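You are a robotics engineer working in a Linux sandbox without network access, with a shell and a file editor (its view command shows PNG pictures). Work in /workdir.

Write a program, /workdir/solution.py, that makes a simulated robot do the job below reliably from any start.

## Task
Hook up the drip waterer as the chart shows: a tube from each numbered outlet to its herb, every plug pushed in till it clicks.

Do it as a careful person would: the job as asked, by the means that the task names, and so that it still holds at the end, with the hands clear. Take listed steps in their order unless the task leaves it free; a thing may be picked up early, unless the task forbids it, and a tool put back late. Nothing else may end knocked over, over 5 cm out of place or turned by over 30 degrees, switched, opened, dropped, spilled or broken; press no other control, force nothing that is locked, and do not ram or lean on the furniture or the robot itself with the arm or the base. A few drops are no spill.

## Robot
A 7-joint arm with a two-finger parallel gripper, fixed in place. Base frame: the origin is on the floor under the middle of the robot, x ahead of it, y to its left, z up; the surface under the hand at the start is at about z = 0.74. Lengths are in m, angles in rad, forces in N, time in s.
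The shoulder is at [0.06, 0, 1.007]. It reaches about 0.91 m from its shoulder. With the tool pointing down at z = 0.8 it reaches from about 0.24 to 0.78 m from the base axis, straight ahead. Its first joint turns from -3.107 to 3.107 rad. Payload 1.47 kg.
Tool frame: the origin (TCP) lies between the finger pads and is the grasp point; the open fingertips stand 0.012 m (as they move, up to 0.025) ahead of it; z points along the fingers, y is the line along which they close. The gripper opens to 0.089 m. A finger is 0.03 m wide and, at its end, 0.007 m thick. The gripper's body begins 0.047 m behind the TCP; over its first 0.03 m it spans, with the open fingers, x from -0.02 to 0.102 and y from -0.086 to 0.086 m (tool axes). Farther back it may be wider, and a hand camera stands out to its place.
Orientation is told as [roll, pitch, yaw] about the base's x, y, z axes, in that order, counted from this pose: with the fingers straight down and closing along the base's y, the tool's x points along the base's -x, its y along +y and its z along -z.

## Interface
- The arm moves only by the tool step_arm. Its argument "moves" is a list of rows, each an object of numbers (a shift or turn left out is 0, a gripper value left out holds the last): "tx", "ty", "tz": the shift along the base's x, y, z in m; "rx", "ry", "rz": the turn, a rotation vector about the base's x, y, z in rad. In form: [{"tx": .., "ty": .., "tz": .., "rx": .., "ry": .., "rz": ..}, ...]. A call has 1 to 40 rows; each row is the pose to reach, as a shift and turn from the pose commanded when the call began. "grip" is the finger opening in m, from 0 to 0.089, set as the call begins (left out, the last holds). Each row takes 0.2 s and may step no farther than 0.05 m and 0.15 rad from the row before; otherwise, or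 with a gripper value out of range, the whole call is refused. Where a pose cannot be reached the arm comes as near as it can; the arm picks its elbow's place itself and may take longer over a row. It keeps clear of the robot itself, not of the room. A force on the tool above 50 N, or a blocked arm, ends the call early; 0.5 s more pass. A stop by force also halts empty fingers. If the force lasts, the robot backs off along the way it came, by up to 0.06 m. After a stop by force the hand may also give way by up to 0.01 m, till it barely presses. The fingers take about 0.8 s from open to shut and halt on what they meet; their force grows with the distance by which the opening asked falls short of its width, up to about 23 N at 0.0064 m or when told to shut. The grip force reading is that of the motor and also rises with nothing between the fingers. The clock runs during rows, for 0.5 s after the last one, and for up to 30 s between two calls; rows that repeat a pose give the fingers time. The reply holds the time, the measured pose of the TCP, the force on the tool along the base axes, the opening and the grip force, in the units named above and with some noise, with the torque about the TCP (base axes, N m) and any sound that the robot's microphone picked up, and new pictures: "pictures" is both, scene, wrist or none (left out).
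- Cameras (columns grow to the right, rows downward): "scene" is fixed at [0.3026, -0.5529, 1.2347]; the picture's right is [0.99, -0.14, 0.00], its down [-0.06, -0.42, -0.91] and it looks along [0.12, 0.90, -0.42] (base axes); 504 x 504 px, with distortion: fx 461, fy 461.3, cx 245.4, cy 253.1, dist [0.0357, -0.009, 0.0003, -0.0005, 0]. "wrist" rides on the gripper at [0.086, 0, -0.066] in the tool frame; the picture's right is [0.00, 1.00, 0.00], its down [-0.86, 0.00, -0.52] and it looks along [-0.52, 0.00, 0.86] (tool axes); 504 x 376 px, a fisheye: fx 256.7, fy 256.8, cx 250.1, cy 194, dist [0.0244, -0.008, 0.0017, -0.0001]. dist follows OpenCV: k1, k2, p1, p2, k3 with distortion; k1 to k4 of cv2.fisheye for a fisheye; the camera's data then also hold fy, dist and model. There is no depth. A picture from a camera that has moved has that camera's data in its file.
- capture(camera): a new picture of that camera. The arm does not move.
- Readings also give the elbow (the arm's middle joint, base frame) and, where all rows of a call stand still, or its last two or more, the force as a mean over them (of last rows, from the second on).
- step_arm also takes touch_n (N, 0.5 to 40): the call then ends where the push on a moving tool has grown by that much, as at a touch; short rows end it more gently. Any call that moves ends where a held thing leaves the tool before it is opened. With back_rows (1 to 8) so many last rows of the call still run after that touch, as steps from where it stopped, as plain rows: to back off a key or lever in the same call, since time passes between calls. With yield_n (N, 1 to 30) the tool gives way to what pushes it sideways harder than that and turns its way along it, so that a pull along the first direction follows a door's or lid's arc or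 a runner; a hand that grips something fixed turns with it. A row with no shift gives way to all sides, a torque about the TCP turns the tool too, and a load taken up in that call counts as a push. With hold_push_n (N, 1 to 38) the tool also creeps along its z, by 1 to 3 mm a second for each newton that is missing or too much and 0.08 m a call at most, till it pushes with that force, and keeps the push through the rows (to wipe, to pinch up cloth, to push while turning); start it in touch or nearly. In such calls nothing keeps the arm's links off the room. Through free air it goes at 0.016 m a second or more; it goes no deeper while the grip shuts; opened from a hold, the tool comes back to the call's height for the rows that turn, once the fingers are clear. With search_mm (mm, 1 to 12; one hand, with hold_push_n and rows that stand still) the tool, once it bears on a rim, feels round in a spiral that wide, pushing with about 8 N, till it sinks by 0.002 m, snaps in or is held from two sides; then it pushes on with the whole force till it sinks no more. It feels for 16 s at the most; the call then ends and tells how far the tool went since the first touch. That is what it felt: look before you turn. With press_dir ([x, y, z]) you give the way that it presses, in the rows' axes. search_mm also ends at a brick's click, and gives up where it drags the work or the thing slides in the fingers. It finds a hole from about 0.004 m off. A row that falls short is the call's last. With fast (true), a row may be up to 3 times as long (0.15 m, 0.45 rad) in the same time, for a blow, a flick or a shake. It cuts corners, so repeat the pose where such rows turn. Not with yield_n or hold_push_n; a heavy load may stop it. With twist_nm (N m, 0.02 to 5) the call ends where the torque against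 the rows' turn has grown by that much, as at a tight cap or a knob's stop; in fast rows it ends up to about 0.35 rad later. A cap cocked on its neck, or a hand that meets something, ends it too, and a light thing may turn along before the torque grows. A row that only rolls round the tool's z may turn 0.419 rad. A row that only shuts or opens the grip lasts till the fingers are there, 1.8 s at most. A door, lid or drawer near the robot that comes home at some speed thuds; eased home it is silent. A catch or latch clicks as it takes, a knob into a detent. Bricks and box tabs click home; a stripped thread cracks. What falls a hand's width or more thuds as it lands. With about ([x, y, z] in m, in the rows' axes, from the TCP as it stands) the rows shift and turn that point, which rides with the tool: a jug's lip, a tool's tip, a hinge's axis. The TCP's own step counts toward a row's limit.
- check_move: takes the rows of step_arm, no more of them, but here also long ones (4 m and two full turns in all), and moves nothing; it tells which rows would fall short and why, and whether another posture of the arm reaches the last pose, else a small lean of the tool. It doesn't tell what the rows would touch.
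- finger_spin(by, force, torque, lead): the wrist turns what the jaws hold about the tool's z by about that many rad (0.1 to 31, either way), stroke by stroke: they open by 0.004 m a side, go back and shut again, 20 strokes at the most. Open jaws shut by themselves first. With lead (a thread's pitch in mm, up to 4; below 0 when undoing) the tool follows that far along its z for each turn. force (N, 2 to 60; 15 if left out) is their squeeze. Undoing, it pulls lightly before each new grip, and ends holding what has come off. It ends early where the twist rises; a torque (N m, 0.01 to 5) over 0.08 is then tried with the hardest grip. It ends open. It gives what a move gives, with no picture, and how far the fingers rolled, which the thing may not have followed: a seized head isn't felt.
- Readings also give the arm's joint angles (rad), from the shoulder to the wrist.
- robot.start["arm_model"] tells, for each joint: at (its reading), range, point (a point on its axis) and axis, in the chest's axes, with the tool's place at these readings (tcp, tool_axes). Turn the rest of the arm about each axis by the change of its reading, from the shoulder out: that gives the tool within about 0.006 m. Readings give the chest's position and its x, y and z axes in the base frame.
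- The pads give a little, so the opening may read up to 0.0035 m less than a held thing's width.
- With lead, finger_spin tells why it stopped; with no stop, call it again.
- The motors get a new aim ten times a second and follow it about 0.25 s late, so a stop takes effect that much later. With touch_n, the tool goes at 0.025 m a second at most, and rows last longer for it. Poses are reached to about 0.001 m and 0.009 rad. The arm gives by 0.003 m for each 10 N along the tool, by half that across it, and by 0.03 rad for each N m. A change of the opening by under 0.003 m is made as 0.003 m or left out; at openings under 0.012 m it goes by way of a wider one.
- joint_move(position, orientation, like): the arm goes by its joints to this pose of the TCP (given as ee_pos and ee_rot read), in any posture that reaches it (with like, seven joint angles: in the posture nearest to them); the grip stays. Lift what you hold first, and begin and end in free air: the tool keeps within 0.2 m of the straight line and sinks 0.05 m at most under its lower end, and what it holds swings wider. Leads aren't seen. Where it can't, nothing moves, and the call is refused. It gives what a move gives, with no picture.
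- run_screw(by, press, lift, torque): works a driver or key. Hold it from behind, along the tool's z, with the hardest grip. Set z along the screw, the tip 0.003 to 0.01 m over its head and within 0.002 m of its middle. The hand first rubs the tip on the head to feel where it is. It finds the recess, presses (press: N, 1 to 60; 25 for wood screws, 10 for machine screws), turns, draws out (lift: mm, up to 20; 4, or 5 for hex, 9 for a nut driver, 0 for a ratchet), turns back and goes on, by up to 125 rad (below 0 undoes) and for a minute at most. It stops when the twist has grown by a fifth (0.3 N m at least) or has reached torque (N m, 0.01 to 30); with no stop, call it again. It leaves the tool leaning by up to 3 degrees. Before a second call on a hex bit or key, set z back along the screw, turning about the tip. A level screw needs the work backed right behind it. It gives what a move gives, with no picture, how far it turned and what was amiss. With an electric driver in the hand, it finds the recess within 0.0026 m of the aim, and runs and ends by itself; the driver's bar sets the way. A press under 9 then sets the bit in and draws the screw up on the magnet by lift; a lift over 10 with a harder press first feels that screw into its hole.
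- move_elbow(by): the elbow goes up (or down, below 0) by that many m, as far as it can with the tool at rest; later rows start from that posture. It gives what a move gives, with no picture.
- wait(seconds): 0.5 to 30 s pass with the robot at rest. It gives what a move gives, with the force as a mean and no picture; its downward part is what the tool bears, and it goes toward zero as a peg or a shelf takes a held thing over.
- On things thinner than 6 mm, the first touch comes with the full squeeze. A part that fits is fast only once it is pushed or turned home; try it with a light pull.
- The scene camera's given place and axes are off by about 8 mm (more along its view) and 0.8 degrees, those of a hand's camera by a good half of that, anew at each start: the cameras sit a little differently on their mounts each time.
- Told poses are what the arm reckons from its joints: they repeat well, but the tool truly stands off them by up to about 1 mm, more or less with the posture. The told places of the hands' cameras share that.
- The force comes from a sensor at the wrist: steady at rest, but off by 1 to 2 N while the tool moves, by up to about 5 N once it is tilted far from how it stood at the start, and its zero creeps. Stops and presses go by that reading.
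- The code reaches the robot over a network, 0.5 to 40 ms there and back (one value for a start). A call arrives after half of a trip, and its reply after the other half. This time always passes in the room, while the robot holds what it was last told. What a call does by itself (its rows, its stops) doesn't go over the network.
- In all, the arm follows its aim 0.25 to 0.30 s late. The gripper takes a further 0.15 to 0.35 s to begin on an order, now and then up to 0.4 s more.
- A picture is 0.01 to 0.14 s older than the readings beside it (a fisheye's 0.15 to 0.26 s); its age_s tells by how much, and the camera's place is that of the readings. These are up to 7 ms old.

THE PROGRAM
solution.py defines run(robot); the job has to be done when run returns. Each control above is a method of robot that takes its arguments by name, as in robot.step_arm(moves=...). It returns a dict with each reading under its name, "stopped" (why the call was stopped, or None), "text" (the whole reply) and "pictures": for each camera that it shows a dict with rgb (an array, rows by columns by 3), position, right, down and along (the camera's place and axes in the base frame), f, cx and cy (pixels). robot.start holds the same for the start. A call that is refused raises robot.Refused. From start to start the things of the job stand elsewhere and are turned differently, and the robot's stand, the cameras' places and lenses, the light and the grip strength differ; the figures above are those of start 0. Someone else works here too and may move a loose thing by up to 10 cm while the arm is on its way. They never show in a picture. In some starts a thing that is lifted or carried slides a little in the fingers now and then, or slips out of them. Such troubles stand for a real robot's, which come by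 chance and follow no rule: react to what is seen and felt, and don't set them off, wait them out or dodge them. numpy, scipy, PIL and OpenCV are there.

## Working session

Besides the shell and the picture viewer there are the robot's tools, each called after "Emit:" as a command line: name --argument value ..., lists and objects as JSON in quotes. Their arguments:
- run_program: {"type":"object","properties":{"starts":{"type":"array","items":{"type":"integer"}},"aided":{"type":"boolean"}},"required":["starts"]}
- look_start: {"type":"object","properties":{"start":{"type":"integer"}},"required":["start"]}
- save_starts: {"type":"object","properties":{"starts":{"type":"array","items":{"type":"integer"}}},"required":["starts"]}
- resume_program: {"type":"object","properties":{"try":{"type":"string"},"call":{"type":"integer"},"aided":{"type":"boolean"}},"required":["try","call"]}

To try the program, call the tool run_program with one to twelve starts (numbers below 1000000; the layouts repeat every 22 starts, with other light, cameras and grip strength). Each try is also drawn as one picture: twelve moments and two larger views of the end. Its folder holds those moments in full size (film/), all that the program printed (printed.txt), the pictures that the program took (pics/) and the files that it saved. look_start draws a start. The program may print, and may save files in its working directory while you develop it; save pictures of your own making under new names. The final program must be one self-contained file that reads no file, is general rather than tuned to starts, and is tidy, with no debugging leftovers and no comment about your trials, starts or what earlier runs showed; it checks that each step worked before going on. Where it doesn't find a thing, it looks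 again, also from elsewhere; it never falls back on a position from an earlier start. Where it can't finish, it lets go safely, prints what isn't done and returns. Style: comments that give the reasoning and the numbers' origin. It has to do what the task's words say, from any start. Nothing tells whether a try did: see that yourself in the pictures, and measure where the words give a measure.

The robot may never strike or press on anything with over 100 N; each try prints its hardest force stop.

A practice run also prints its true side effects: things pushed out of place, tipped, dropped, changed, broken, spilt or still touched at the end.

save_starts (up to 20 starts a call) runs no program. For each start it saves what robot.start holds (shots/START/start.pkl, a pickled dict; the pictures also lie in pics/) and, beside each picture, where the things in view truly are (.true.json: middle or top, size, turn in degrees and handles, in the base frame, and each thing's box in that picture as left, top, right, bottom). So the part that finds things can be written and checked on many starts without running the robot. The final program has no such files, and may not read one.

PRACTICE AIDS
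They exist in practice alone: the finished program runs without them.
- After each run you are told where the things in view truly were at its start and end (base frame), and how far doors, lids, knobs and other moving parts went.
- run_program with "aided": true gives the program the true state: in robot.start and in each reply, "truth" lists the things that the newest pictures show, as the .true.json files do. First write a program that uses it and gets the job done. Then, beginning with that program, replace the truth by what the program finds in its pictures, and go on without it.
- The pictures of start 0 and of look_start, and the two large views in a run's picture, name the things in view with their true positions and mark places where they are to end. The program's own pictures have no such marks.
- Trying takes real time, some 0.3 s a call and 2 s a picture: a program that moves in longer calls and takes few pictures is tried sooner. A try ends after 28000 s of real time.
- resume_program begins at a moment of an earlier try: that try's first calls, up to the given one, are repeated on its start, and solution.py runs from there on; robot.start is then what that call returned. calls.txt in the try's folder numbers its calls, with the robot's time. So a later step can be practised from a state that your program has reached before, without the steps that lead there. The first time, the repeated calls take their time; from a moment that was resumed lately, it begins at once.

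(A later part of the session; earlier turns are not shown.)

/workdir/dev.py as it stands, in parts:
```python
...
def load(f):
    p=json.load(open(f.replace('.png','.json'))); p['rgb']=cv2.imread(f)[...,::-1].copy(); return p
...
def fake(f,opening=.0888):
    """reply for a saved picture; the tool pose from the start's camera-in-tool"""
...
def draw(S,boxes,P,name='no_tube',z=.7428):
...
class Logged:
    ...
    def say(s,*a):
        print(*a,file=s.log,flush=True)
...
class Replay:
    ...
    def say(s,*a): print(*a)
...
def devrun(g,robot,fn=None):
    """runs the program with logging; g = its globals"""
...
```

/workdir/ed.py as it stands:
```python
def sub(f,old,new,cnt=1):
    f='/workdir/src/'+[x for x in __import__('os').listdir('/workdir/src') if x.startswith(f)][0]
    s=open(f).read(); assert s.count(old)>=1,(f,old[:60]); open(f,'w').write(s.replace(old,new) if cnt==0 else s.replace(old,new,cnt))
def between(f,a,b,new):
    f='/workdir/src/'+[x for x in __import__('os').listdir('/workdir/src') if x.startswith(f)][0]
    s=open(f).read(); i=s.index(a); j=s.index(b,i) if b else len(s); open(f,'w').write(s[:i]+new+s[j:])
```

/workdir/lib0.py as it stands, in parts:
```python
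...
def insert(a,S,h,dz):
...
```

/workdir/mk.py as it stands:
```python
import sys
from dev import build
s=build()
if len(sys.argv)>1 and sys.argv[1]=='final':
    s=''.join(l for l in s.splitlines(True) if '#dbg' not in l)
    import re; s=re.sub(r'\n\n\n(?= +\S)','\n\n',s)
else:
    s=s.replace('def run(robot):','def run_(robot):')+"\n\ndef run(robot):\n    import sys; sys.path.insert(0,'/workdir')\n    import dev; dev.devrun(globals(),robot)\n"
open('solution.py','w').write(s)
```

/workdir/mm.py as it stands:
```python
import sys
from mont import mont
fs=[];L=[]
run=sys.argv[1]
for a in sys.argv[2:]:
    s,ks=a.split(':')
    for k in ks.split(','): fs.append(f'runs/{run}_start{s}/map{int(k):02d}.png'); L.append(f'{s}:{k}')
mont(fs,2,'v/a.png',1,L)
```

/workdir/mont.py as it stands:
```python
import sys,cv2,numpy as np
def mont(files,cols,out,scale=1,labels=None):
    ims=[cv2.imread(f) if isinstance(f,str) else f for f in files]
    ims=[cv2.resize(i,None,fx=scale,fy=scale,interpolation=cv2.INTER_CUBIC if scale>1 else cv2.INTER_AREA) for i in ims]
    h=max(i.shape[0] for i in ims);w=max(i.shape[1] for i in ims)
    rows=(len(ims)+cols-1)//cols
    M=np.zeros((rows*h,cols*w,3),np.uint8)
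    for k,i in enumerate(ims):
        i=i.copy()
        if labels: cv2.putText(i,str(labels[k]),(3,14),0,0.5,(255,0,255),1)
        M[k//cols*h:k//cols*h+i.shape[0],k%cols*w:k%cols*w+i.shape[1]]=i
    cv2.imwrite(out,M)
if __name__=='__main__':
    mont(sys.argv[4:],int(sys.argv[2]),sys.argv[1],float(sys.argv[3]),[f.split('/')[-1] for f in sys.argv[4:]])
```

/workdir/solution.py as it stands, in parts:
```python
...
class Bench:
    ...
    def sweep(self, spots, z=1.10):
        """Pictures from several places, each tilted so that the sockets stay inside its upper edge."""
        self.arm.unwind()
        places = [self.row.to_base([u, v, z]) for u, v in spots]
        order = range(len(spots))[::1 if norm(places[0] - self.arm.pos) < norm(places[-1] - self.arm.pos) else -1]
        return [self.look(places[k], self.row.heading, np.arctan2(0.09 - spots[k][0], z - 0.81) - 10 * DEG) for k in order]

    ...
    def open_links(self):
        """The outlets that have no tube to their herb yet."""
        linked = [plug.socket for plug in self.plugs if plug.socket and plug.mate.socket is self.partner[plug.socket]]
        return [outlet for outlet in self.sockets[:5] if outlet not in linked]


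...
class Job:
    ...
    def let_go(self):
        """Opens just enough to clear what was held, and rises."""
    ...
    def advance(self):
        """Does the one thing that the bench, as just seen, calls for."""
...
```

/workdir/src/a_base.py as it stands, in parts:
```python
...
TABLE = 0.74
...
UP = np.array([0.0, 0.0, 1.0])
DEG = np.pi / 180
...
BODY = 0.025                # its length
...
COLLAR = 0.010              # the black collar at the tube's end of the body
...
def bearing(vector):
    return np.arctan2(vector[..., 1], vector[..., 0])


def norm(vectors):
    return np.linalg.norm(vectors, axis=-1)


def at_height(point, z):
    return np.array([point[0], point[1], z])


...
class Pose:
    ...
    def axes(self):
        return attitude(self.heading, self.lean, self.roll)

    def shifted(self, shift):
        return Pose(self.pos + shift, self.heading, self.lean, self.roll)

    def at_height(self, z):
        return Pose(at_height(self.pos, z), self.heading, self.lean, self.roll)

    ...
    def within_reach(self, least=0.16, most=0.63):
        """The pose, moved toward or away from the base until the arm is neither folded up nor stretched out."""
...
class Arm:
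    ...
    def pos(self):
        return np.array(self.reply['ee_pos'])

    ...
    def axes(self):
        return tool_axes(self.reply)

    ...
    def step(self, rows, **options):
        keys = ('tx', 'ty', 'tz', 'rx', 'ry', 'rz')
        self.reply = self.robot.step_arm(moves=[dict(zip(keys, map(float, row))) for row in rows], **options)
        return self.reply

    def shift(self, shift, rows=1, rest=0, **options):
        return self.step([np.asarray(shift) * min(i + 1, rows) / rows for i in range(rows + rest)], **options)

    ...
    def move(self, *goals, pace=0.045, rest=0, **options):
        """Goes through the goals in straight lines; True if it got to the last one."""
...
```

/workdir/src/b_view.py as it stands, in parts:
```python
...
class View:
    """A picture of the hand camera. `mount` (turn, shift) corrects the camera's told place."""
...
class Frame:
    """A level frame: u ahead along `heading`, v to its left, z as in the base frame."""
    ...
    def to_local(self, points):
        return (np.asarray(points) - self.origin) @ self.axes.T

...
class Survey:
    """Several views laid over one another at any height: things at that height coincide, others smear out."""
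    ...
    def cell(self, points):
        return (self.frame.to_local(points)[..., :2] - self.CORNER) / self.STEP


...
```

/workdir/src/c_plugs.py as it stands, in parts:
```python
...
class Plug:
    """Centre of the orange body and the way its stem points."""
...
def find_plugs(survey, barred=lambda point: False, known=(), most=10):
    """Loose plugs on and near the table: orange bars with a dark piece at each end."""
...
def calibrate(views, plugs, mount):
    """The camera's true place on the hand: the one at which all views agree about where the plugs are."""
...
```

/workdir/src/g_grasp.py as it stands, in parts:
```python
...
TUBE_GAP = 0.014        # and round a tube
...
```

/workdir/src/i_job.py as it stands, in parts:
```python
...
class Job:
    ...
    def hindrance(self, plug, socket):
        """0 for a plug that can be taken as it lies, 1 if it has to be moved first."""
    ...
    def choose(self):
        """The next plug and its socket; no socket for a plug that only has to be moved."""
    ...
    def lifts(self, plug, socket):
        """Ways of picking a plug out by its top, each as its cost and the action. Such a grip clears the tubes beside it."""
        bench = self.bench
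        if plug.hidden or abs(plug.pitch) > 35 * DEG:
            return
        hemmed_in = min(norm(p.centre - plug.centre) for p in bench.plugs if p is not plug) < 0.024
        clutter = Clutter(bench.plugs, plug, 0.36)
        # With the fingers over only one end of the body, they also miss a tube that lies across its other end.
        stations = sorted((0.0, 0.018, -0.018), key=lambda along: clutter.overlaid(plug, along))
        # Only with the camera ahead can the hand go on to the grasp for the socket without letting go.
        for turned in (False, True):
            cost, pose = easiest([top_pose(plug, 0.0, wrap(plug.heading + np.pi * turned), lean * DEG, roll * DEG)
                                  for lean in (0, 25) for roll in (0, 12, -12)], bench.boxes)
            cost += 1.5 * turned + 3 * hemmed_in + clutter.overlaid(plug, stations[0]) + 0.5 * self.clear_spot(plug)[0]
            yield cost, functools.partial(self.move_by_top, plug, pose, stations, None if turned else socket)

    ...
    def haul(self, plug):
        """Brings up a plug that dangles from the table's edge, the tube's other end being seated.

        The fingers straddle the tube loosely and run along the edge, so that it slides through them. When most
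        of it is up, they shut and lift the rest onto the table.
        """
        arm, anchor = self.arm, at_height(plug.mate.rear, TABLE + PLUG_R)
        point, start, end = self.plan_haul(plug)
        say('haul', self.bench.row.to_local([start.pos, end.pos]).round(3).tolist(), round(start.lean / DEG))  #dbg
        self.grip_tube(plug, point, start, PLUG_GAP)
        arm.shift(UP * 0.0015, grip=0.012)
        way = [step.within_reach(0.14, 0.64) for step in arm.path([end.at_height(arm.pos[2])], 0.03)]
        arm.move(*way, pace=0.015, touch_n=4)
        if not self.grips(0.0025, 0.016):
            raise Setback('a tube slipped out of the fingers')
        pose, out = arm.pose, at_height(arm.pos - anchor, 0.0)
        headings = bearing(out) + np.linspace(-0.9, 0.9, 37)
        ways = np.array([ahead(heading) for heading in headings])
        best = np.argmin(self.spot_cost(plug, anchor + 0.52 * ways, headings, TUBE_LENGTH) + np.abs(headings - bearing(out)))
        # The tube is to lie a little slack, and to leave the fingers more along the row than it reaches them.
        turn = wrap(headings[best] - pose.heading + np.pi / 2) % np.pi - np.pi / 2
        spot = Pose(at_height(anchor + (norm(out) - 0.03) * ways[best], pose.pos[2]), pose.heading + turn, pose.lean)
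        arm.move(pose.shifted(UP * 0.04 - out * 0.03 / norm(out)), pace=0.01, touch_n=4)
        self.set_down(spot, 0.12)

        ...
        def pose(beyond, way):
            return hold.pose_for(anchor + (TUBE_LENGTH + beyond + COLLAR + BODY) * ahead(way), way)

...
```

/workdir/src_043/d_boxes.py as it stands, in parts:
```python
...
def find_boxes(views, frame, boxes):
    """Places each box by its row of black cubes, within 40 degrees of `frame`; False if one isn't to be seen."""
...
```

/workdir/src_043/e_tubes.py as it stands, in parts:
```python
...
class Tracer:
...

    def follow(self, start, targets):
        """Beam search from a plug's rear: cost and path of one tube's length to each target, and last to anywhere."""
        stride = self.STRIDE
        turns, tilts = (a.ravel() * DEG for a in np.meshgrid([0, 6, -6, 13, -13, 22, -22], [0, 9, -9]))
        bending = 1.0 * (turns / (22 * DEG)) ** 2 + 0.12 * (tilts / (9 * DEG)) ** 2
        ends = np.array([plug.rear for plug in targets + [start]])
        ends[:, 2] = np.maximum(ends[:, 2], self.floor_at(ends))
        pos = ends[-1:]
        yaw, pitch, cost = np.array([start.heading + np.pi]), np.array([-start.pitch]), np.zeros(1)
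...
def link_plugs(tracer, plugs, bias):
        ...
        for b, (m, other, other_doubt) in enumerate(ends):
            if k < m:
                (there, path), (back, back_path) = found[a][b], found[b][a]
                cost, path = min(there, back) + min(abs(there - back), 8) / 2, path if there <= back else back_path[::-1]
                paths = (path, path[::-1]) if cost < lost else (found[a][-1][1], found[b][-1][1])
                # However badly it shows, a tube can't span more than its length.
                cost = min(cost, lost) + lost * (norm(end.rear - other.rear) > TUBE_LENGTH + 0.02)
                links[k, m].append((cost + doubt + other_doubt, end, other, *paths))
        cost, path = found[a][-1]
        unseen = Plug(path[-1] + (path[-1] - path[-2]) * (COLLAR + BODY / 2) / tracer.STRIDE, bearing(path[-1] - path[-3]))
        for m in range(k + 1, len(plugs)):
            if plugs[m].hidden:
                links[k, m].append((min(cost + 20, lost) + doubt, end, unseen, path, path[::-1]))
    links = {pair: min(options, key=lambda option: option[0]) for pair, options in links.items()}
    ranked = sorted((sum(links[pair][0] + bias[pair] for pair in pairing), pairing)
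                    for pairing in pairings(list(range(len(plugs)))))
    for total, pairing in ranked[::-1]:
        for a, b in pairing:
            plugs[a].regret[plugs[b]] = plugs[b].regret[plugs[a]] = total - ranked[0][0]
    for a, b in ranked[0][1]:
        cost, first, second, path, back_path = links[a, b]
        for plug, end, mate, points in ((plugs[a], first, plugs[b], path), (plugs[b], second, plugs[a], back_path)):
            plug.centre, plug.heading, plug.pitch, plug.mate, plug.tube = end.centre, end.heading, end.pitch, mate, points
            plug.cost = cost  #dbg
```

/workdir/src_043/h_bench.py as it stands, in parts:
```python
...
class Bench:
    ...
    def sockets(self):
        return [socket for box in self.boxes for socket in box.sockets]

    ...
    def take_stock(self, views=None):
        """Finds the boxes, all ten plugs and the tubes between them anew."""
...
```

```bash
cd /workdir && cat > nl.py <<'EOF'
"""helpers for runs without logs"""
from off import *
def groups(d):
    fs=sorted(glob.glob(f'runs/{d}/pics/*_wrist.json'),key=lambda f:int(f.split('/')[-1].split('_')[0]))
    out=[];cur=[]
    for f in fs:
        z=json.load(open(f))['position'][2]
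        if abs(z-1.10)<0.012 or (cur and abs(z-1.05)<0.012): cur.append(f[:-4]+'png')
        else:
            if len(cur)>=6: out.append(cur)
            cur=[]
    if len(cur)>=6: out.append(cur)
    return out
def setup(d):
    c=f'v/{d}.pkl'
    if os.path.exists(c): return pickle.load(open(c,'rb'))
    g=groups(d)[0][:6]; V=[View(fake(f),np.zeros(6)) for f in g]
    al=V[0].axes[:,0]; h=np.arctan2(al[1],al[0])+np.pi/2
    ax=np.array([[np.cos(h),np.sin(h)],[-np.sin(h),np.cos(h)]])
    L=np.array([v.pos[:2] for v in V])@ax.T; L=L[np.argsort(-L[:,1])]
    o=np.median(L-np.array(Bench.SWEEP),0)@ax
    b=Bench(None); b.row=Frame([*o,0],h); find_boxes(V,b.row,b.boxes)
    for _ in range(2): b.mount=calibrate(V,find_plugs(Survey(V,b.row),b.inside_a_box),b.mount)
    r=(o,h,b.mount); pickle.dump(r,open(c,'wb')); return r
def job_nl(d,k):
    o,h,m=setup(d); g=groups(d)[k-1]
    j=Job(type('R',(),dict(start=dict(fake(g[-1]),wrist_force=[0,0,0])))()); b=j.bench
    b.mount=m; b.row=Frame([*o,0],h); b.sweep=lambda *a,**k:[]
    V=[View(fake(f),m) for f in g[:11]]
    for o,h in zip(b.sockets[:5],(9,6,8,7,5)): b.partner.update({o:b.sockets[h],b.sockets[h]:o}); b.sockets[h].name='herb '+o.name[-1]
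    for s in b.sockets: s.plugged=True
    b.take_stock(V); return j
if __name__=='__main__':
    outs=[];L=[]
    for a in sys.argv[1:]:
        d,k=a.split(':'); j=job_nl(d,int(k)); b=j.bench
        print(a,[(round(p.cost),round(min(999,p.margin))) for i,p in enumerate(b.plugs) if p.mate in b.plugs[i:]],'hidden',[b.row.to_local(p.centre) for p in b.plugs if p.hidden])
        f=f'v/t{len(outs)}.png'; cv2.imwrite(f,draw(b.survey,b.boxes,b.plugs)); outs.append(f); L.append(a)
        p,s=j.choose(); print('   next',s and s.name,b.row.to_local(p.centre),s and j.hindrance(p,s),'aim',b.row.axes@p.aim)
    mont(outs,2,'v/a.png',1,L)
EOF
cat > e.py <<'EOF'
from ed import *
sub('e','''    def follow(self, start, targets):''','''    def discount(self, tube):
        """A tube that is accounted for is no proof of another."""
        points = np.concatenate([tube[:-1] + share * np.diff(tube, axis=0) for share in (0, 1 / 3, 2 / 3)])
        layers = np.rint((points[:, 2] - self.FLOOR) / self.LAYER - self.LAYERS[0]).astype(int)
        for k, (i, j) in zip(layers, self.survey.cell(points).astype(int)):
            near = self.cost[max(k - 4, 0):k + 5, i - 3:i + 5, j - 3:j + 5]
            np.maximum(near, 150, out=near)

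    def follow(self, start, targets):''')
sub('e','''        cost, path = found[a][-1]
        unseen = Plug(path[-1] + (path[-1] - path[-2]) * (COLLAR + BODY / 2) / tracer.STRIDE, bearing(path[-1] - path[-3]))
        for m in range(k + 1, len(plugs)):
            if plugs[m].hidden:
                links[k, m].append((min(cost + 20, lost) + doubt, end, unseen, path, path[::-1]))
''','''        cost, path = found[a][-1]
        for m in range(k + 1, len(plugs)):
            if plugs[m].hidden:
                links[k, m].append((min(cost + 20, lost) + doubt, end, plugs[m], path, path[::-1]))
''')
sub('e','''            plug.cost = cost  #dbg
''','''            plug.cost = cost  #dbg
    for plug in plugs:
        if not (plug.hidden or plug.mate.hidden):
            tracer.discount(plug.tube)
    for plug in plugs:
        if plug.hidden:
            path = tracer.follow(plug.mate, [])[0][1]
            plug.tube, plug.mate.tube = path[::-1], path
            plug.centre = path[-1] + (path[-1] - path[-2]) * (COLLAR + BODY / 2) / tracer.STRIDE
            plug.heading = bearing(path[-1] - path[-3])
''')
EOF
python e.py; time python nl.py 043_start86:10 043_start86:14 043_start86:22 043_start86:28
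```

```text
043_start86:10 [(58, 38), (47, 46), (53, 3), (50, 3), (72, 36)] hidden [array([-0.35 , -0.198,  0.443])]
   next outlet 5 [-0.35  -0.198  0.443] 1.0 aim [0. 0. 0.]
043_start86:14 [(60, 36), (51, 12), (56, 4), (56, 4), (71, 12)] hidden [array([-0.345, -0.195,  0.444])]
   next outlet 5 [-0.345 -0.195  0.444] 1.0 aim [0. 0. 0.]
043_start86:22 [(66, 40), (49, 5), (58, 4), (54, 4), (70, 5)] hidden [array([-0.332, -0.249,  0.446])]
   next outlet 5 [-0.332 -0.249  0.446] 1.0 aim [0. 0. 0.]
043_start86:28 [(56, 14), (53, 7), (60, 6), (48, 6), (71, 7)] hidden [array([-0.334, -0.249,  0.446])]
   next outlet 5 [-0.334 -0.249  0.446] 1.0 aim [0. 0. 0.]
real	0m38.917s
user	0m45.629s
sys	0m1.799s
```

View /workdir/v/a.png

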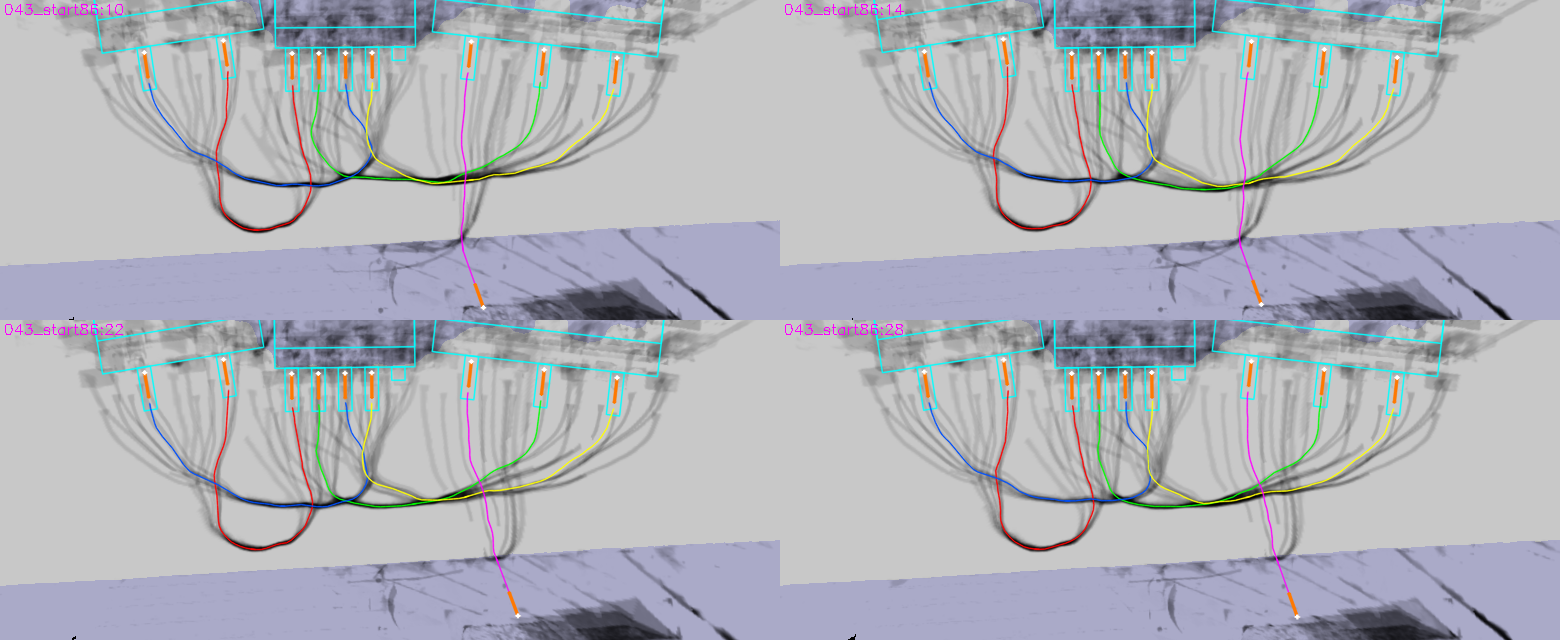

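```bash
cd /workdir && cat > rs2.py <<'EOF'
"""python rs2.py run 'code' : dev solution that studies the bench, takes seated plugs as clicked, and runs the code"""
import sys,subprocess
import nl
o,h,m=nl.setup(sys.argv[1])
subprocess.run(['python','mk.py'])
open('solution.py','a').write('''

def run(robot):
    import sys; sys.path.insert(0,'/workdir')
    import dev
    def fn(robot):
        job=Job(robot); b=bench=job.bench; arm=job.arm
        b.mount=np.array(%s)
        b.row=Frame([%f,%f,0],%f); views=b.sweep(b.SWEEP)
        for s in b.sockets: s.plugged=True
        for o,h in zip(b.sockets[:5],(9,6,8,7,5)): b.partner.update({o:b.sockets[h],b.sockets[h]:o}); b.sockets[h].name='herb '+o.name[-1]
        b.take_stock(views)
        def cycles(n):
            for _ in range(n):
                try: job.advance()
                except Setback as e: say('SETBACK',e)
                job.let_go(); b.take_stock()
                if not b.open_links(): say('DONE'); break
%s
    dev.devrun(globals(),robot,fn)
'''%(m.tolist(),*o,h,''.join('        '+l+'\n' for l in sys.argv[2].split('\n'))))
EOF
python rs2.py 043_start86 'cycles(3)'
```

```text
(no output)
```

Emit:
resume_program --try "043_start86" --call 375 --aided true

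```text
start 86: the program ran to its end; ended at 1463 s after 130 calls; force stops 0; side effects: none; picture: runs/047_start86/film.png
truly, at the start (base frame, m): drip tube middle [0.344, 0.207, 0.743]; tube plug middle [0.33, 0.505, 0.747], turned 2.0 degrees; tube plug middle [0.358, -0.091, 0.747], turned -177.0 degrees; drip tube middle [0.377, 0.308, 0.744]; tube plug middle [0.369, 0.606, 0.747], turned 2.0 degrees; tube plug middle [0.383, 0.009, 0.747], turned -179.0 degrees; drip tube middle [0.461, 0.402, 0.745]; tube plug middle [0.519, 0.694, 0.748], turned -23.0 degrees; tube plug middle [0.4, 0.11, 0.748], turned -173.0 degrees; drip tube middle [0.471, 0.23, 0.743]; tube plug middle [0.454, 0.528, 0.747], turned 2.0 degrees; tube plug middle [0.484, -0.068, 0.747], turned -178.0 degrees; drip tube middle [0.471, 0.311, 0.748]; tube plug middle [0.454, 0.602, 0.748], turned 13.0 degrees; tube plug middle [0.381, 0.036, 0.758], turned 143.0 degrees; long herb box middle [0.647, 0.047, 0.826], turned -100.0 degrees
truly, at the end (base frame, m): drip tube middle [0.394, -0.018, 0.761]; tube plug middle [0.288, -0.29, 0.728], turned 57.0 degrees; tube plug middle [0.577, 0.17, 0.802], turned -112.0 degrees; drip tube middle [0.436, 0.494, 0.774]; tube plug middle [0.598, 0.536, 0.802], turned 91.0 degrees; tube plug middle [0.572, 0.436, 0.802], turned 94.0 degrees; drip tube middle [0.44, 0.249, 0.768]; tube plug middle [0.571, 0.397, 0.802], turned 90.0 degrees; tube plug middle [0.559, 0.062, 0.801], turned 73.0 degrees; drip tube middle [0.441, 0.166, 0.766]; tube plug middle [0.569, 0.317, 0.801], turned -84.0 degrees; tube plug middle [0.54, -0.046, 0.802], turned -108.0 degrees; drip tube middle [0.458, 0.467, 0.769]; tube plug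 middle [0.587, 0.654, 0.802], turned -82.0 degrees; tube plug middle [0.57, 0.356, 0.802], turned -88.0 degrees; short herb box middle [0.681, 0.606, 0.826], turned -85.0 degrees
```

```bash
cd /workdir && grep -v '^  #' runs/046_start86/log.txt | cut -c1-200 | grep -v '^twist'; grep -A22 '^haul' runs/046_start86/log.txt | cut -c1-160 | head -30
```

```text
grep: runs/046_start86/log.txt: No such file or directory
grep: runs/046_start86/log.txt: No such file or directory
```

```bash
cd /workdir && ls runs | tail -4; R=runs/047_start86; grep -v '^  #' $R/log.txt | cut -c1-200 | grep -v '^twist'; grep -A20 '^haul' $R/log.txt | cut -c1-130 | head -66; python mm.py 047 86:1,2,3,4
```

```text
043_start86
044_start86
045_start86
047_start86
stock 1 views 11 hid 1 [(60, 32, 'SS'), (52, 30, 'SS'), (58, 10, 'SS'), (54, 10, 'SS'), (74, 30, 'S')] boxes [[-3, 1], [2, -296], [7, 241]]
== next outlet 5 [-0.353 -0.188  0.444] -169 1.0
haul [[-0.25, -0.174, 0.766], [-0.125, -0.672, 0.766]] 0
tube at [-0.25  -0.174  0.755] 0.8468 0.0 0.021
touch [ 0.9 -0.2 -0.7] True
grip 0.0043
grip 0.0043
stock 2 views 11 hid 1 [(68, 69, 'SS'), (48, 35, 'SS'), (58, 20, 'SS'), (51, 20, 'SS'), (76, 35, 'S')] boxes [[-2, 1], [3, -296], [8, 242]]
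== next outlet 5 [-0.341 -0.283  0.451] -160 1.0
haul [[-0.246, -0.249, 0.766], [-0.124, -0.672, 0.766]] 0
tube at [-0.246 -0.249  0.757] 0.8561 -0.001 0.021
touch [-0.2 -0.4 -1. ] True
grip 0.0043
grip 0.0043
stock 3 views 6 hid 0 [(64, 153, 'SS'), (53, 90, 'SS'), (61, 28, 'SS'), (56, 28, 'SS'), (67, 90, 'S')] boxes [[-3, 1], [2, -296], [7, 241]]
== next outlet 5 [-0.26  -0.661  0.727] -105 1.0
rearrange 0 [(0.22, 'top'), (1.33, 14), (1.41, 17), (1.78, 'topX'), (2.58, 24), (2.62, 31), (2.69, 38), (8.05, 45)]
close 0.83 [-0.7 -1.1  0.1] z -12.9 turn 1 pitch -18
touch [ 1.   0.2 14.8] True
touch [ 0.2 -0.8 14.5] True
touch [-0.  -0.1 14.7] True
touch [ 0.2 -0.6 15.1] True
touch [-0.2 -0.1 14.5] True
touch [ 0.5 -0.6 14.6] True
SETBACK a plug could not be picked out
stock 4 views 6 hid 0 [(68, 217, 'SS'), (55, 154, 'SS'), (62, 37, 'SS'), (57, 37, 'SS'), (62, 154, 'S')] boxes [[-2, 1], [3, -296], [7, 243]]
haul [[-0.25, -0.174, 0.766], [-0.125, -0.672, 0.766]] 0
  #16 step n13 {'grip': 0.089} PIC t1227/44 [0.256, 0.2083, 0.8952] F [0.3, 0.0, 0.7] o 0.0887 j [1.5, -0.7, -0.6, 2.8, -0.6, 1.0,
tube at [-0.25  -0.174  0.755] 0.8468 0.0 0.021
  #17 step n6 {'grip': 0.021}  t1229/46 [0.3303, 0.1963, 0.895] F [0.5, -0.8, 0.4] o 0.0212 j [1.6, -0.6, -0.9, 2.6, -0.5, 1.0, 1.
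  #18 step n6   t1230/47 [0.328, 0.196, 0.7778] F [0.5, -0.7, 0.5] o 0.0212 j [1.9, -0.1, -1.3, 2.7, -0.3, 0.5, 1.0]  
  #19 step n11 {'touch_n': 3}  t1233/51 [0.3298, 0.1957, 0.7651] F [0.5, -0.8, 1.9] o 0.0215 j [2.0, 0.1, -1.4, 2.7, 0.2, 0.4, 0.7
touch [ 0.9 -0.2 -0.7] True
  #20 step n1 {'grip': 0.0}  t1234/53 [0.3287, 0.1959, 0.765] F [0.3, -1.0, 0.6] o 0.0043 j [2.0, 0.1, -1.4, 2.7, 0.2, 0.4, 0.7]  
grip 0.0043
  #21 step n1 {'grip': 0.012}  t1236/56 [0.3288, 0.1961, 0.7658] F [0.1, -0.6, 0.4] o 0.0116 j [2.1, 0.1, -1.4, 2.7, 0.1, 0.4, 0.7
  #22 step n20 {'touch_n': 4}  t1244/81 [0.3623, 0.0281, 0.7674] F [2.6, 1.6, 0.8] o 0.0119 j [1.4, -0.3, -1.4, 2.8, -0.8, 0.5, 0.
  #23 step n1 {'grip': 0.0}  t1245/85 [0.3624, 0.0282, 0.7671] F [3.2, 2.6, 1.2] o 0.0043 j [1.4, -0.3, -1.4, 2.8, -0.8, 0.5, 0.5]
grip 0.0043
  #24 step n6 {'touch_n': 4}  t1247/93 [0.3849, 0.0456, 0.8066] F [0.2, -0.8, 0.3] o 0.0043 j [1.3, -0.4, -1.3, 2.7, -0.7, 0.7, 0.
  #25 step n9 {'touch_n': 8}  t1251/102 [0.3851, 0.0461, 0.8874] F [0.5, -0.2, -0.3] o 0.0043 j [1.2, -0.7, -1.0, 2.6, -0.6, 1.0, 
  #26 step n18 {'touch_n': 4}  t1256/115 [0.4789, -0.0248, 0.8863] F [0.5, 0.8, -0.4] o 0.0043 j [1.5, -0.8, -1.4, 2.3, -0.8, 1.2,
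  #27 step n12 {'touch_n': 5}  t1261/133 [0.4779, -0.0251, 0.7772] F [-1.1, 0.5, 2.9] o 0.0043 j [1.7, -0.8, -1.8, 2.3, -1.1, 0.9,
  #28 step n5 {'touch_n': 3}  t1263/139 [0.4792, -0.0247, 0.7745] F [-1.0, -0.4, 3.6] o 0.0043 j [1.7, -0.8, -1.8, 2.3, -1.1, 0.9,
  #29 step n1 {'grip': 0.014}  t1264/144 [0.4783, -0.0245, 0.7744] F [-1.5, 0.0, 2.7] o 0.0139 j [1.7, -0.8, -1.8, 2.3, -1.1, 0.9,
  #30 step n3   t1265/149 [0.4773, -0.025, 0.8026] F [-2.2, 0.0, -0.1] o 0.0145 j [1.7, -0.8, -1.7, 2.3, -1.0, 1.0, -0.6]  
  #31 step n3   t1266/153 [0.4797, -0.0248, 0.8389] F [0.1, -0.4, 0.2] o 0.0145 j [1.6, -0.8, -1.6, 2.3, -0.9, 1.0, -0.6]  
--
haul [[-0.246, -0.249, 0.766], [-0.124, -0.672, 0.766]] 0
  #54 step n13 {'grip': 0.089} PIC t1320/215 [0.2783, 0.1235, 0.8952] F [0.4, -0.2, 0.6] o 0.0887 j [0.0, -1.1, 0.6, 3.0, 0.6, 1.0
tube at [-0.246 -0.249  0.757] 0.8561 -0.001 0.021
  #55 step n6 {'grip': 0.021}  t1322/216 [0.3294, 0.1193, 0.8955] F [0.3, -0.6, 0.8] o 0.0209 j [-0.2, -0.6, 0.6, 2.7, 0.4, 1.0, -
  #56 step n6   t1324/216 [0.3283, 0.1199, 0.778] F [0.3, -0.6, 0.8] o 0.0209 j [-0.3, -0.2, 0.9, 2.9, 0.4, 0.5, 0.0]  
  #57 step n11 {'touch_n': 3}  t1327/218 [0.3287, 0.1192, 0.7648] F [0.6, -0.3, 1.4] o 0.0209 j [-0.4, -0.1, 0.9, 2.9, 0.3, 0.4, 0
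touch [-0.2 -0.4 -1. ] True
  #58 step n1 {'grip': 0.0}  t1328/220 [0.3287, 0.1192, 0.7648] F [0.5, -0.6, 0.6] o 0.0043 j [-0.4, -0.1, 0.9, 2.9, 0.3, 0.4, 0.1
grip 0.0043
  #59 step n1 {'grip': 0.012}  t1329/222 [0.329, 0.1192, 0.7658] F [0.4, -0.2, 0.5] o 0.0116 j [-0.4, -0.2, 0.9, 2.9, 0.3, 0.4, 0.
  #60 step n20 {'touch_n': 4}  t1340/258 [0.3833, -0.1169, 0.7664] F [0.6, 0.6, 0.8] o 0.0116 j [-0.7, 0.0, 0.4, 2.7, -0.0, 0.4, -
  #61 step n1 {'grip': 0.0}  t1341/261 [0.383, -0.1172, 0.7665] F [0.9, 1.6, 0.8] o 0.0043 j [-0.7, 0.0, 0.4, 2.7, -0.0, 0.4, -0.9
grip 0.0043
  #62 step n6 {'touch_n': 4}  t1344/268 [0.3983, -0.0912, 0.807] F [0.0, -0.8, 0.3] o 0.0043 j [-0.7, -0.1, 0.4, 2.7, 0.1, 0.6, -0
  #63 step n8 {'touch_n': 8}  t1348/275 [0.3981, -0.0912, 0.8859] F [-0.1, -0.6, 0.0] o 0.0043 j [-0.6, -0.3, 0.4, 2.6, 0.1, 0.8, 
  #64 step n12 {'touch_n': 4}  t1350/280 [0.4402, -0.1124, 0.8863] F [0.1, 0.2, 0.5] o 0.0043 j [-0.6, -0.1, 0.3, 2.4, 0.1, 0.8, -
  #65 step n12 {'touch_n': 5}  t1356/290 [0.4399, -0.1125, 0.7754] F [0.1, -0.8, 0.7] o 0.0043 j [-0.6, 0.1, 0.3, 2.5, -0.1, 0.5, 
  #66 step n4 {'touch_n': 3}  t1357/292 [0.4399, -0.1124, 0.7682] F [0.2, -0.1, 0.7] o 0.0043 j [-0.6, 0.2, 0.3, 2.5, -0.1, 0.5, -
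  #67 step n1 {'grip': 0.014}  t1358/295 [0.4398, -0.1124, 0.7681] F [0.6, -0.2, 1.0] o 0.0145 j [-0.6, 0.2, 0.3, 2.5, -0.1, 0.5, 
  #68 step n3   t1359/298 [0.4397, -0.1125, 0.7988] F [0.2, -0.4, 0.5] o 0.0145 j [-0.6, 0.1, 0.3, 2.5, -0.0, 0.6, -1.4]  
  #69 step n3   t1360/301 [0.4398, -0.1122, 0.8318] F [0.4, -0.4, 0.8] o 0.0145 j [-0.6, -0.0, 0.3, 2.5, 0.0, 0.7, -1.5]  
```

View /workdir/v/a.png

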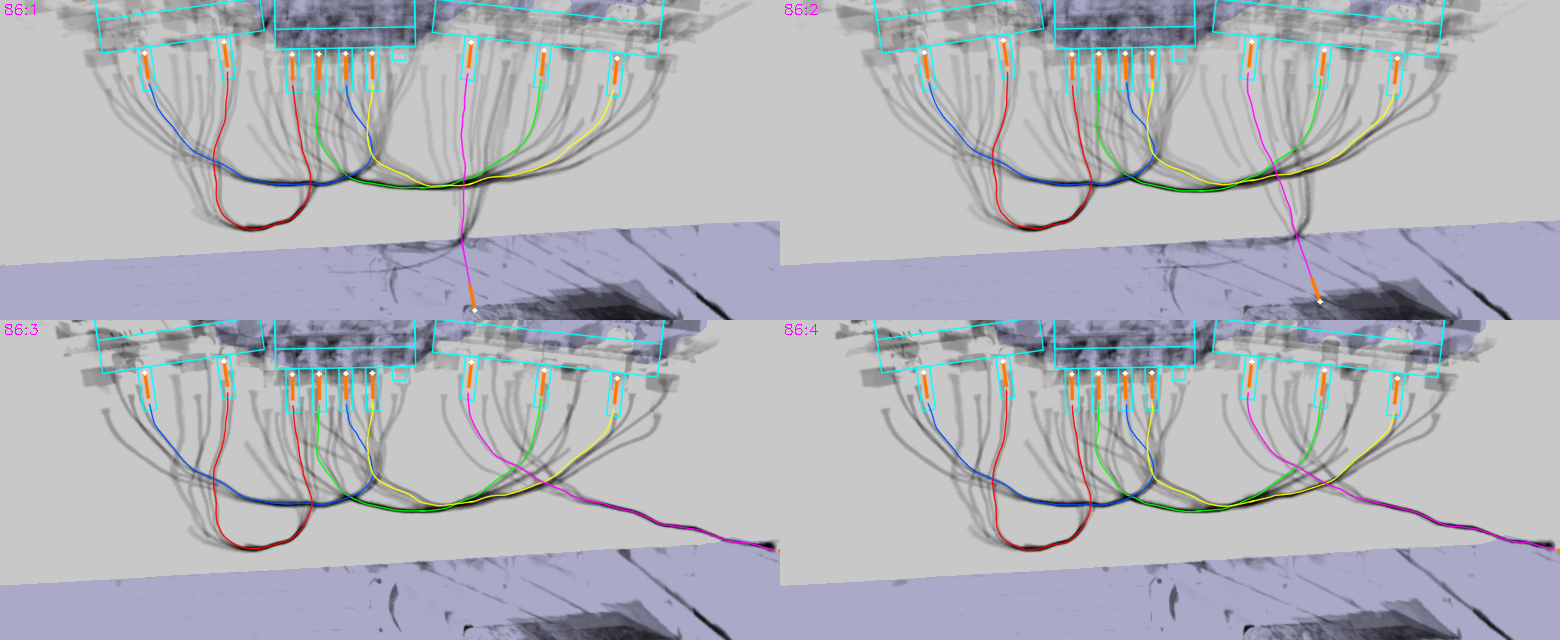

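```bash
cd /workdir && cat > e.py <<'EOF'
from ed import *
sub('i','''        if plug.hidden or abs(plug.pitch) > 35 * DEG:
            return''','''        if plug.hidden or abs(plug.pitch) > 35 * DEG or plug.centre[2] < TABLE - 0.002:
            return''')
sub('i','''        arm.shift(UP * 0.0015, grip=0.012)
        way = [step.within_reach(0.14, 0.64) for step in arm.path([end.at_height(arm.pos[2])], 0.03)]
        arm.move(*way, pace=0.015, touch_n=4)
''','''        arm.shift(UP * 0.0015, grip=TUBE_GAP)
        start = arm.pose
        for _ in range(4):
            way = [step.within_reach(0.14, 0.64) for step in arm.path([end.at_height(start.pos[2])], 0.03)]
            if arm.move(*way, pace=0.015, touch_n=3.5):
                break
            # The tube has snagged on a finger's edge; it comes free when it goes slack.
            back = at_height(anchor - arm.pos, 0.0)
            arm.move(arm.pose.shifted(back * 0.02 / norm(back)), pace=0.01, rest=1)
''')
EOF
python e.py; python rs2.py 043_start86 'cycles(4)'
```

```text
(no output)
```

Emit:
resume_program --try "043_start86" --call 375 --aided true

```text
start 86: the program ran to its end; ended at 1604 s after 167 calls; force stops 0; side effects: none; picture: runs/048_start86/film.png
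truly, at the start (base frame, m): drip tube middle [0.344, 0.207, 0.743]; tube plug middle [0.33, 0.505, 0.747], turned 2.0 degrees; tube plug middle [0.358, -0.091, 0.747], turned -177.0 degrees; drip tube middle [0.377, 0.308, 0.744]; tube plug middle [0.369, 0.606, 0.747], turned 2.0 degrees; tube plug middle [0.383, 0.009, 0.747], turned -179.0 degrees; drip tube middle [0.461, 0.402, 0.745]; tube plug middle [0.519, 0.694, 0.748], turned -23.0 degrees; tube plug middle [0.4, 0.11, 0.748], turned -173.0 degrees; drip tube middle [0.471, 0.23, 0.743]; tube plug middle [0.454, 0.528, 0.747], turned 2.0 degrees; tube plug middle [0.484, -0.068, 0.747], turned -178.0 degrees; drip tube middle [0.471, 0.311, 0.748]; tube plug middle [0.454, 0.602, 0.748], turned 13.0 degrees; tube plug middle [0.381, 0.036, 0.758], turned 143.0 degrees; long herb box middle [0.647, 0.047, 0.826], turned -100.0 degrees
truly, at the end (base frame, m): drip tube middle [0.425, 0.209, 0.772]; tube plug middle [0.567, 0.277, 0.802], turned -92.0 degrees; tube plug middle [0.577, 0.17, 0.802], turned -114.0 degrees; drip tube middle [0.437, 0.493, 0.77]; tube plug middle [0.598, 0.536, 0.802], turned 91.0 degrees; tube plug middle [0.572, 0.436, 0.802], turned 95.0 degrees; drip tube middle [0.439, 0.247, 0.769]; tube plug middle [0.571, 0.397, 0.801], turned 90.0 degrees; tube plug middle [0.559, 0.062, 0.801], turned 74.0 degrees; drip tube middle [0.437, 0.167, 0.771]; tube plug middle [0.569, 0.317, 0.801], turned -83.0 degrees; tube plug middle [0.54, -0.046, 0.802], turned -113.0 degrees; drip tube middle [0.458, 0.467, 0.769]; tube plug middle [0.587, 0.654, 0.802], turned -82.0 degrees; tube plug middle [0.57, 0.356, 0.802], turned -88.0 degrees; short herb box middle [0.681, 0.606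, 0.826], turned -85.0 degrees
```

```bash
cd /workdir && R=runs/$(ls runs | tail -1); echo $R; grep -v '^  #' $R/log.txt | cut -c1-200 | grep -v '^twist'; grep -A20 '^haul' $R/log.txt | sed 's/ j \[[^]]*\]//' | cut -c1-150 | head -24
```

```text
runs/048_start86
stock 1 views 11 hid 1 [(56, 41, 'SS'), (55, 17, 'SS'), (58, 8, 'SS'), (53, 8, 'SS'), (69, 17, 'S')] boxes [[-3, 1], [3, -296], [6, 241]]
== next outlet 5 [-0.351 -0.194  0.442] -166 1.0
haul [[-0.25, -0.175, 0.766], [-0.124, -0.672, 0.766]] 0
tube at [-0.25  -0.175  0.751] 0.8161 0.001 0.021
touch [-0.8 -0.7 -0.7] True
grip 0.0043
grip 0.0041
stock 2 views 11 hid 1 [(60, 92, 'SS'), (50, 59, 'SS'), (54, 16, 'SS'), (56, 16, 'SS'), (80, 59, 'S')] boxes [[-2, 1], [3, -296], [7, 242]]
== next outlet 5 [-0.339 -0.278  0.449] -158 1.0
haul [[-0.241, -0.245, 0.766], [-0.124, -0.672, 0.766]] 0
tube at [-0.241 -0.245  0.761] 0.7933 -0.001 0.021
touch [-0.4  0.3 -0.9] True
grip 0.0043
grip 0.0049
stock 3 views 11 hid 1 [(62, 116, 'SS'), (51, 71, 'SS'), (58, 25, 'SS'), (66, 25, 'SS'), (94, 71, 'S')] boxes [[-3, 1], [3, -296], [7, 242]]
== next outlet 5 [ 0.078 -0.108  0.743] -2 1.0
rearrange 0 [(4.53, 17), (4.62, 24), (8.26, 31)]
by tube [-0.1738 -0.1104  0.    ]
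tube at [-0.074 -0.081  0.744] 0.9203 -0.002 0.021
touch [ 0.1  0.6 -1.1] True
grip 0.0049
stock 4 views 6 hid 0 [(65, 198, 'SS'), (57, 156, 'SS'), (58, 30, 'SS'), (59, 30, 'SS'), (68, 154, 'S')] boxes [[-3, 0], [3, -296], [7, 241]]
== next outlet 5 [-0.151 -0.071  0.757] 27 1.0
rearrange 0 [(0.9, 'top'), (3.3, 10), (3.31, 9), (4.04, 36), (4.15, 38)]
close 0.86 [0.1 0.1 2.9] z 19.7 turn 0 pitch 4
touch [0.5 0.3 0.1] False
grip 0.0145
by top [-0.0821  0.0925  0.    ] 34
touch [ 0.3  0.  -0.3] True
grip 0.0148
in hand 0.17 0.3 1.6
in hand 0.65 0.9 -1.6
cube 0.27 [-0.8 -1. ]
cube 0.48 [0.8 1.5]
felt -0.7
enter [-5.6 -0.6  0.8] [-5.  -0.1  1.8]
stock 5 views 6 hid 0 [(62, 251, 'SS'), (53, 171, 'SS'), (59, 39, 'SS'), (60, 39, 'SS'), (67, 171, 'SS')] boxes [[-2, 1], [3, -296], [7, 242]]
DONE
haul [[-0.25, -0.175, 0.766], [-0.124, -0.672, 0.766]] 0
  #16 step n13 {'grip': 0.089} PIC t1226/33 [0.2567, 0.2041, 0.8946] F [0.3, -0.4, 0.7] o 0.0887  
tube at [-0.25  -0.175  0.751] 0.8161 0.001 0.021
  #17 step n6 {'grip': 0.021}  t1228/34 [0.3298, 0.1962, 0.895] F [0.1, -0.6, 0.5] o 0.0209  
  #18 step n6   t1230/36 [0.3297, 0.1958, 0.7776] F [0.7, -0.4, 0.4] o 0.0209  
  #19 step n11 {'touch_n': 3}  t1232/40 [0.3286, 0.195, 0.7651] F [0.2, -0.3, 2.1] o 0.0209  stopped in row 11: the force on the tool changed by as mu
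touch [-0.8 -0.7 -0.7] True
  #20 step n1 {'grip': 0.0}  t1234/41 [0.329, 0.1957, 0.765] F [0.2, -0.9, 0.8] o 0.0043  
grip 0.0043
  #21 step n1 {'grip': 0.014}  t1235/43 [0.3289, 0.1958, 0.766] F [0.0, -0.5, 0.5] o 0.0145  
  #22 step n20 {'touch_n': 3.5}  t1243/61 [0.3621, 0.028, 0.7668] F [2.0, 1.6, 1.1] o 0.0148  stopped in row 13: the force on the tool changed by as m
  #23 step n3   t1244/65 [0.3771, 0.0396, 0.7665] F [-0.2, -0.5, 0.5] o 0.0145  
  #24 step n20 {'touch_n': 3.5}  t1246/74 [0.3826, 0.0065, 0.7668] F [1.5, 1.3, 0.8] o 0.0148  stopped in row 3: the force on the tool changed by as m
  #25 step n3   t1248/77 [0.3963, 0.0197, 0.7662] F [-0.3, -0.4, 0.5] o 0.0145  
  #26 step n20 {'touch_n': 3.5}  t1249/82 [0.3995, -0.0016, 0.7674] F [1.2, 1.6, 0.9] o 0.0148  stopped in row 2: the force on the tool changed by as 
  #27 step n3   t1250/85 [0.4116, 0.0128, 0.7661] F [0.0, -0.4, 0.6] o 0.0145  
  #28 step n20 {'touch_n': 3.5}  t1252/92 [0.4131, -0.0128, 0.7667] F [1.1, 1.4, 1.1] o 0.0148  stopped in row 3: the force on the tool changed by as 
  #29 step n3   t1254/96 [0.4247, 0.0031, 0.7663] F [-0.1, -0.6, 0.5] o 0.0145  
  #30 step n1 {'grip': 0.0}  t1255/100 [0.4246, 0.0031, 0.7664] F [-0.1, 0.0, 0.7] o 0.0041  
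grip 0.0041
  #31 step n6 {'touch_n': 4}  t1258/110 [0.4434, 0.0263, 0.8068] F [-0.2, -1.5, -0.2] o 0.0041  
--
haul [[-0.241, -0.245, 0.766], [-0.124, -0.672, 0.766]] 0
  #61 step n13 {'grip': 0.089} PIC t1329/220 [0.2743, 0.1269, 0.8951] F [0.3, -0.4, 0.5] o 0.0884  
```

```bash
cd /workdir && ls runs | tail -3 && grep -n "def haul" -A32 src/i_job.py && grep -A22 '^haul' runs/048_start86/log.txt | sed 's/ j \[[^]]*\]//' | cut -c1-120 | sed -n 25,48p; python mm.py 048 86:2,3,4,5
```

```text
045_start86
047_start86
048_start86
393:    def haul(self, plug):
394-        """Brings up a plug that dangles from the table's edge, the tube's other end being seated.
395-
396-        The fingers straddle the tube loosely and run along the edge, so that it slides through them. When most
397-        of it is up, they shut and lift the rest onto the table.
398-        """
399-        arm, anchor = self.arm, at_height(plug.mate.rear, TABLE + PLUG_R)
400-        point, start, end = self.plan_haul(plug)
401-        say('haul', self.bench.row.to_local([start.pos, end.pos]).round(3).tolist(), round(start.lean / DEG))  #dbg
402-        self.grip_tube(plug, point, start, PLUG_GAP)
403-        arm.shift(UP * 0.0015, grip=TUBE_GAP)
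404-        start = arm.pose
405-        for _ in range(4):
406-            way = [step.within_reach(0.14, 0.64) for step in arm.path([end.at_height(start.pos[2])], 0.03)]
407-            if arm.move(*way, pace=0.015, touch_n=3.5):
408-                break
409-            # The tube has snagged on a finger's edge; it comes free when it goes slack.
410-            back = at_height(anchor - arm.pos, 0.0)
411-            arm.move(arm.pose.shifted(back * 0.02 / norm(back)), pace=0.01, rest=1)
412-        if not self.grips(0.0025, 0.016):
413-            raise Setback('a tube slipped out of the fingers')
414-        pose, out = arm.pose, at_height(arm.pos - anchor, 0.0)
415-        headings = bearing(out) + np.linspace(-0.9, 0.9, 37)
416-        ways = np.array([ahead(heading) for heading in headings])
417-        best = np.argmin(self.spot_cost(plug, anchor + 0.52 * ways, headings, TUBE_LENGTH) + np.abs(headings - bearing(out)))
418-        # The tube is to lie a little slack, and to leave the fingers more along the row than it reaches them.
419-        turn = wrap(headings[best] - pose.heading + np.pi / 2) % np.pi - np.pi / 2
420-        spot = Pose(at_height(anchor + (norm(out) - 0.03) * ways[best], pose.pos[2]), pose.heading + turn, pose.lean)
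421-        arm.move(pose.shifted(UP * 0.04 - out * 0.03 / norm(out)), pace=0.01, touch_n=4)
422-        self.set_down(spot, 0.12)
423-
424-    # -------- carrying and plugging in
425-
haul [[-0.241, -0.245, 0.766], [-0.124, -0.672, 0.766]] 0
  #61 step n13 {'grip': 0.089} PIC t1329/220 [0.2743, 0.1269, 0.8951] F [0.3, -0.4, 0.5] o 0.0884  
tube at [-0.241 -0.245  0.761] 0.7933 -0.001 0.021
  #62 step n6 {'grip': 0.021}  t1331/221 [0.3348, 0.1232, 0.8958] F [0.6, -0.3, 0.5] o 0.0212  
  #63 step n7   t1333/222 [0.3347, 0.1233, 0.7773] F [0.7, -0.7, 0.7] o 0.0212  
  #64 step n11 {'touch_n': 3}  t1336/224 [0.3341, 0.1237, 0.7649] F [0.5, -0.3, 1.3] o 0.0212  stopped in row 11: the fo
touch [-0.4  0.3 -0.9] True
  #65 step n1 {'grip': 0.0}  t1337/226 [0.3341, 0.1238, 0.7649] F [0.4, -0.5, 0.8] o 0.0043  
grip 0.0043
  #66 step n1 {'grip': 0.014}  t1338/228 [0.3341, 0.1237, 0.766] F [0.1, -0.5, 0.4] o 0.0145  
  #67 step n20 {'touch_n': 3.5}  t1343/239 [0.3549, 0.0287, 0.7662] F [1.0, 0.6, 1.1] o 0.0145  stopped in row 8: the fo
  #68 step n3   t1344/242 [0.3712, 0.0405, 0.766] F [-0.1, -0.4, 0.8] o 0.0145  
  #69 step n20 {'touch_n': 3.5}  t1346/249 [0.3767, 0.0077, 0.7669] F [1.5, 0.9, 1.2] o 0.0145  stopped in row 3: the fo
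  #70 step n4   t1348/253 [0.3902, 0.0207, 0.7663] F [-0.2, -0.6, 0.7] o 0.0145  
  #71 step n20 {'touch_n': 3.5}  t1350/259 [0.3948, -0.0073, 0.7668] F [1.3, 1.3, 1.0] o 0.0145  stopped in row 3: the f
  #72 step n3   t1351/262 [0.4073, 0.0072, 0.7664] F [0.4, -0.6, 1.0] o 0.0145  
  #73 step n20 {'touch_n': 3.5}  t1361/291 [0.4209, -0.226, 0.7659] F [0.3, 0.6, 0.9] o 0.0145  stopped in row 17: the f
  #74 step n3   t1362/294 [0.4271, -0.2073, 0.766] F [0.5, -0.5, 0.7] o 0.0145  
  #75 step n1 {'grip': 0.0}  t1364/297 [0.4271, -0.2074, 0.7659] F [0.6, -0.5, 0.5] o 0.0049  
grip 0.0049
  #76 step n6 {'touch_n': 4}  t1366/304 [0.4374, -0.1789, 0.8061] F [0.5, -0.5, 0.8] o 0.0049  
  #77 step n8 {'touch_n': 8}  t1370/313 [0.4374, -0.1795, 0.8861] F [0.4, -0.3, 0.6] o 0.0049  
  #78 step n9 {'touch_n': 4}  t1372/317 [0.4193, -0.1717, 0.8856] F [0.4, -0.4, 0.6] o 0.0049  
```

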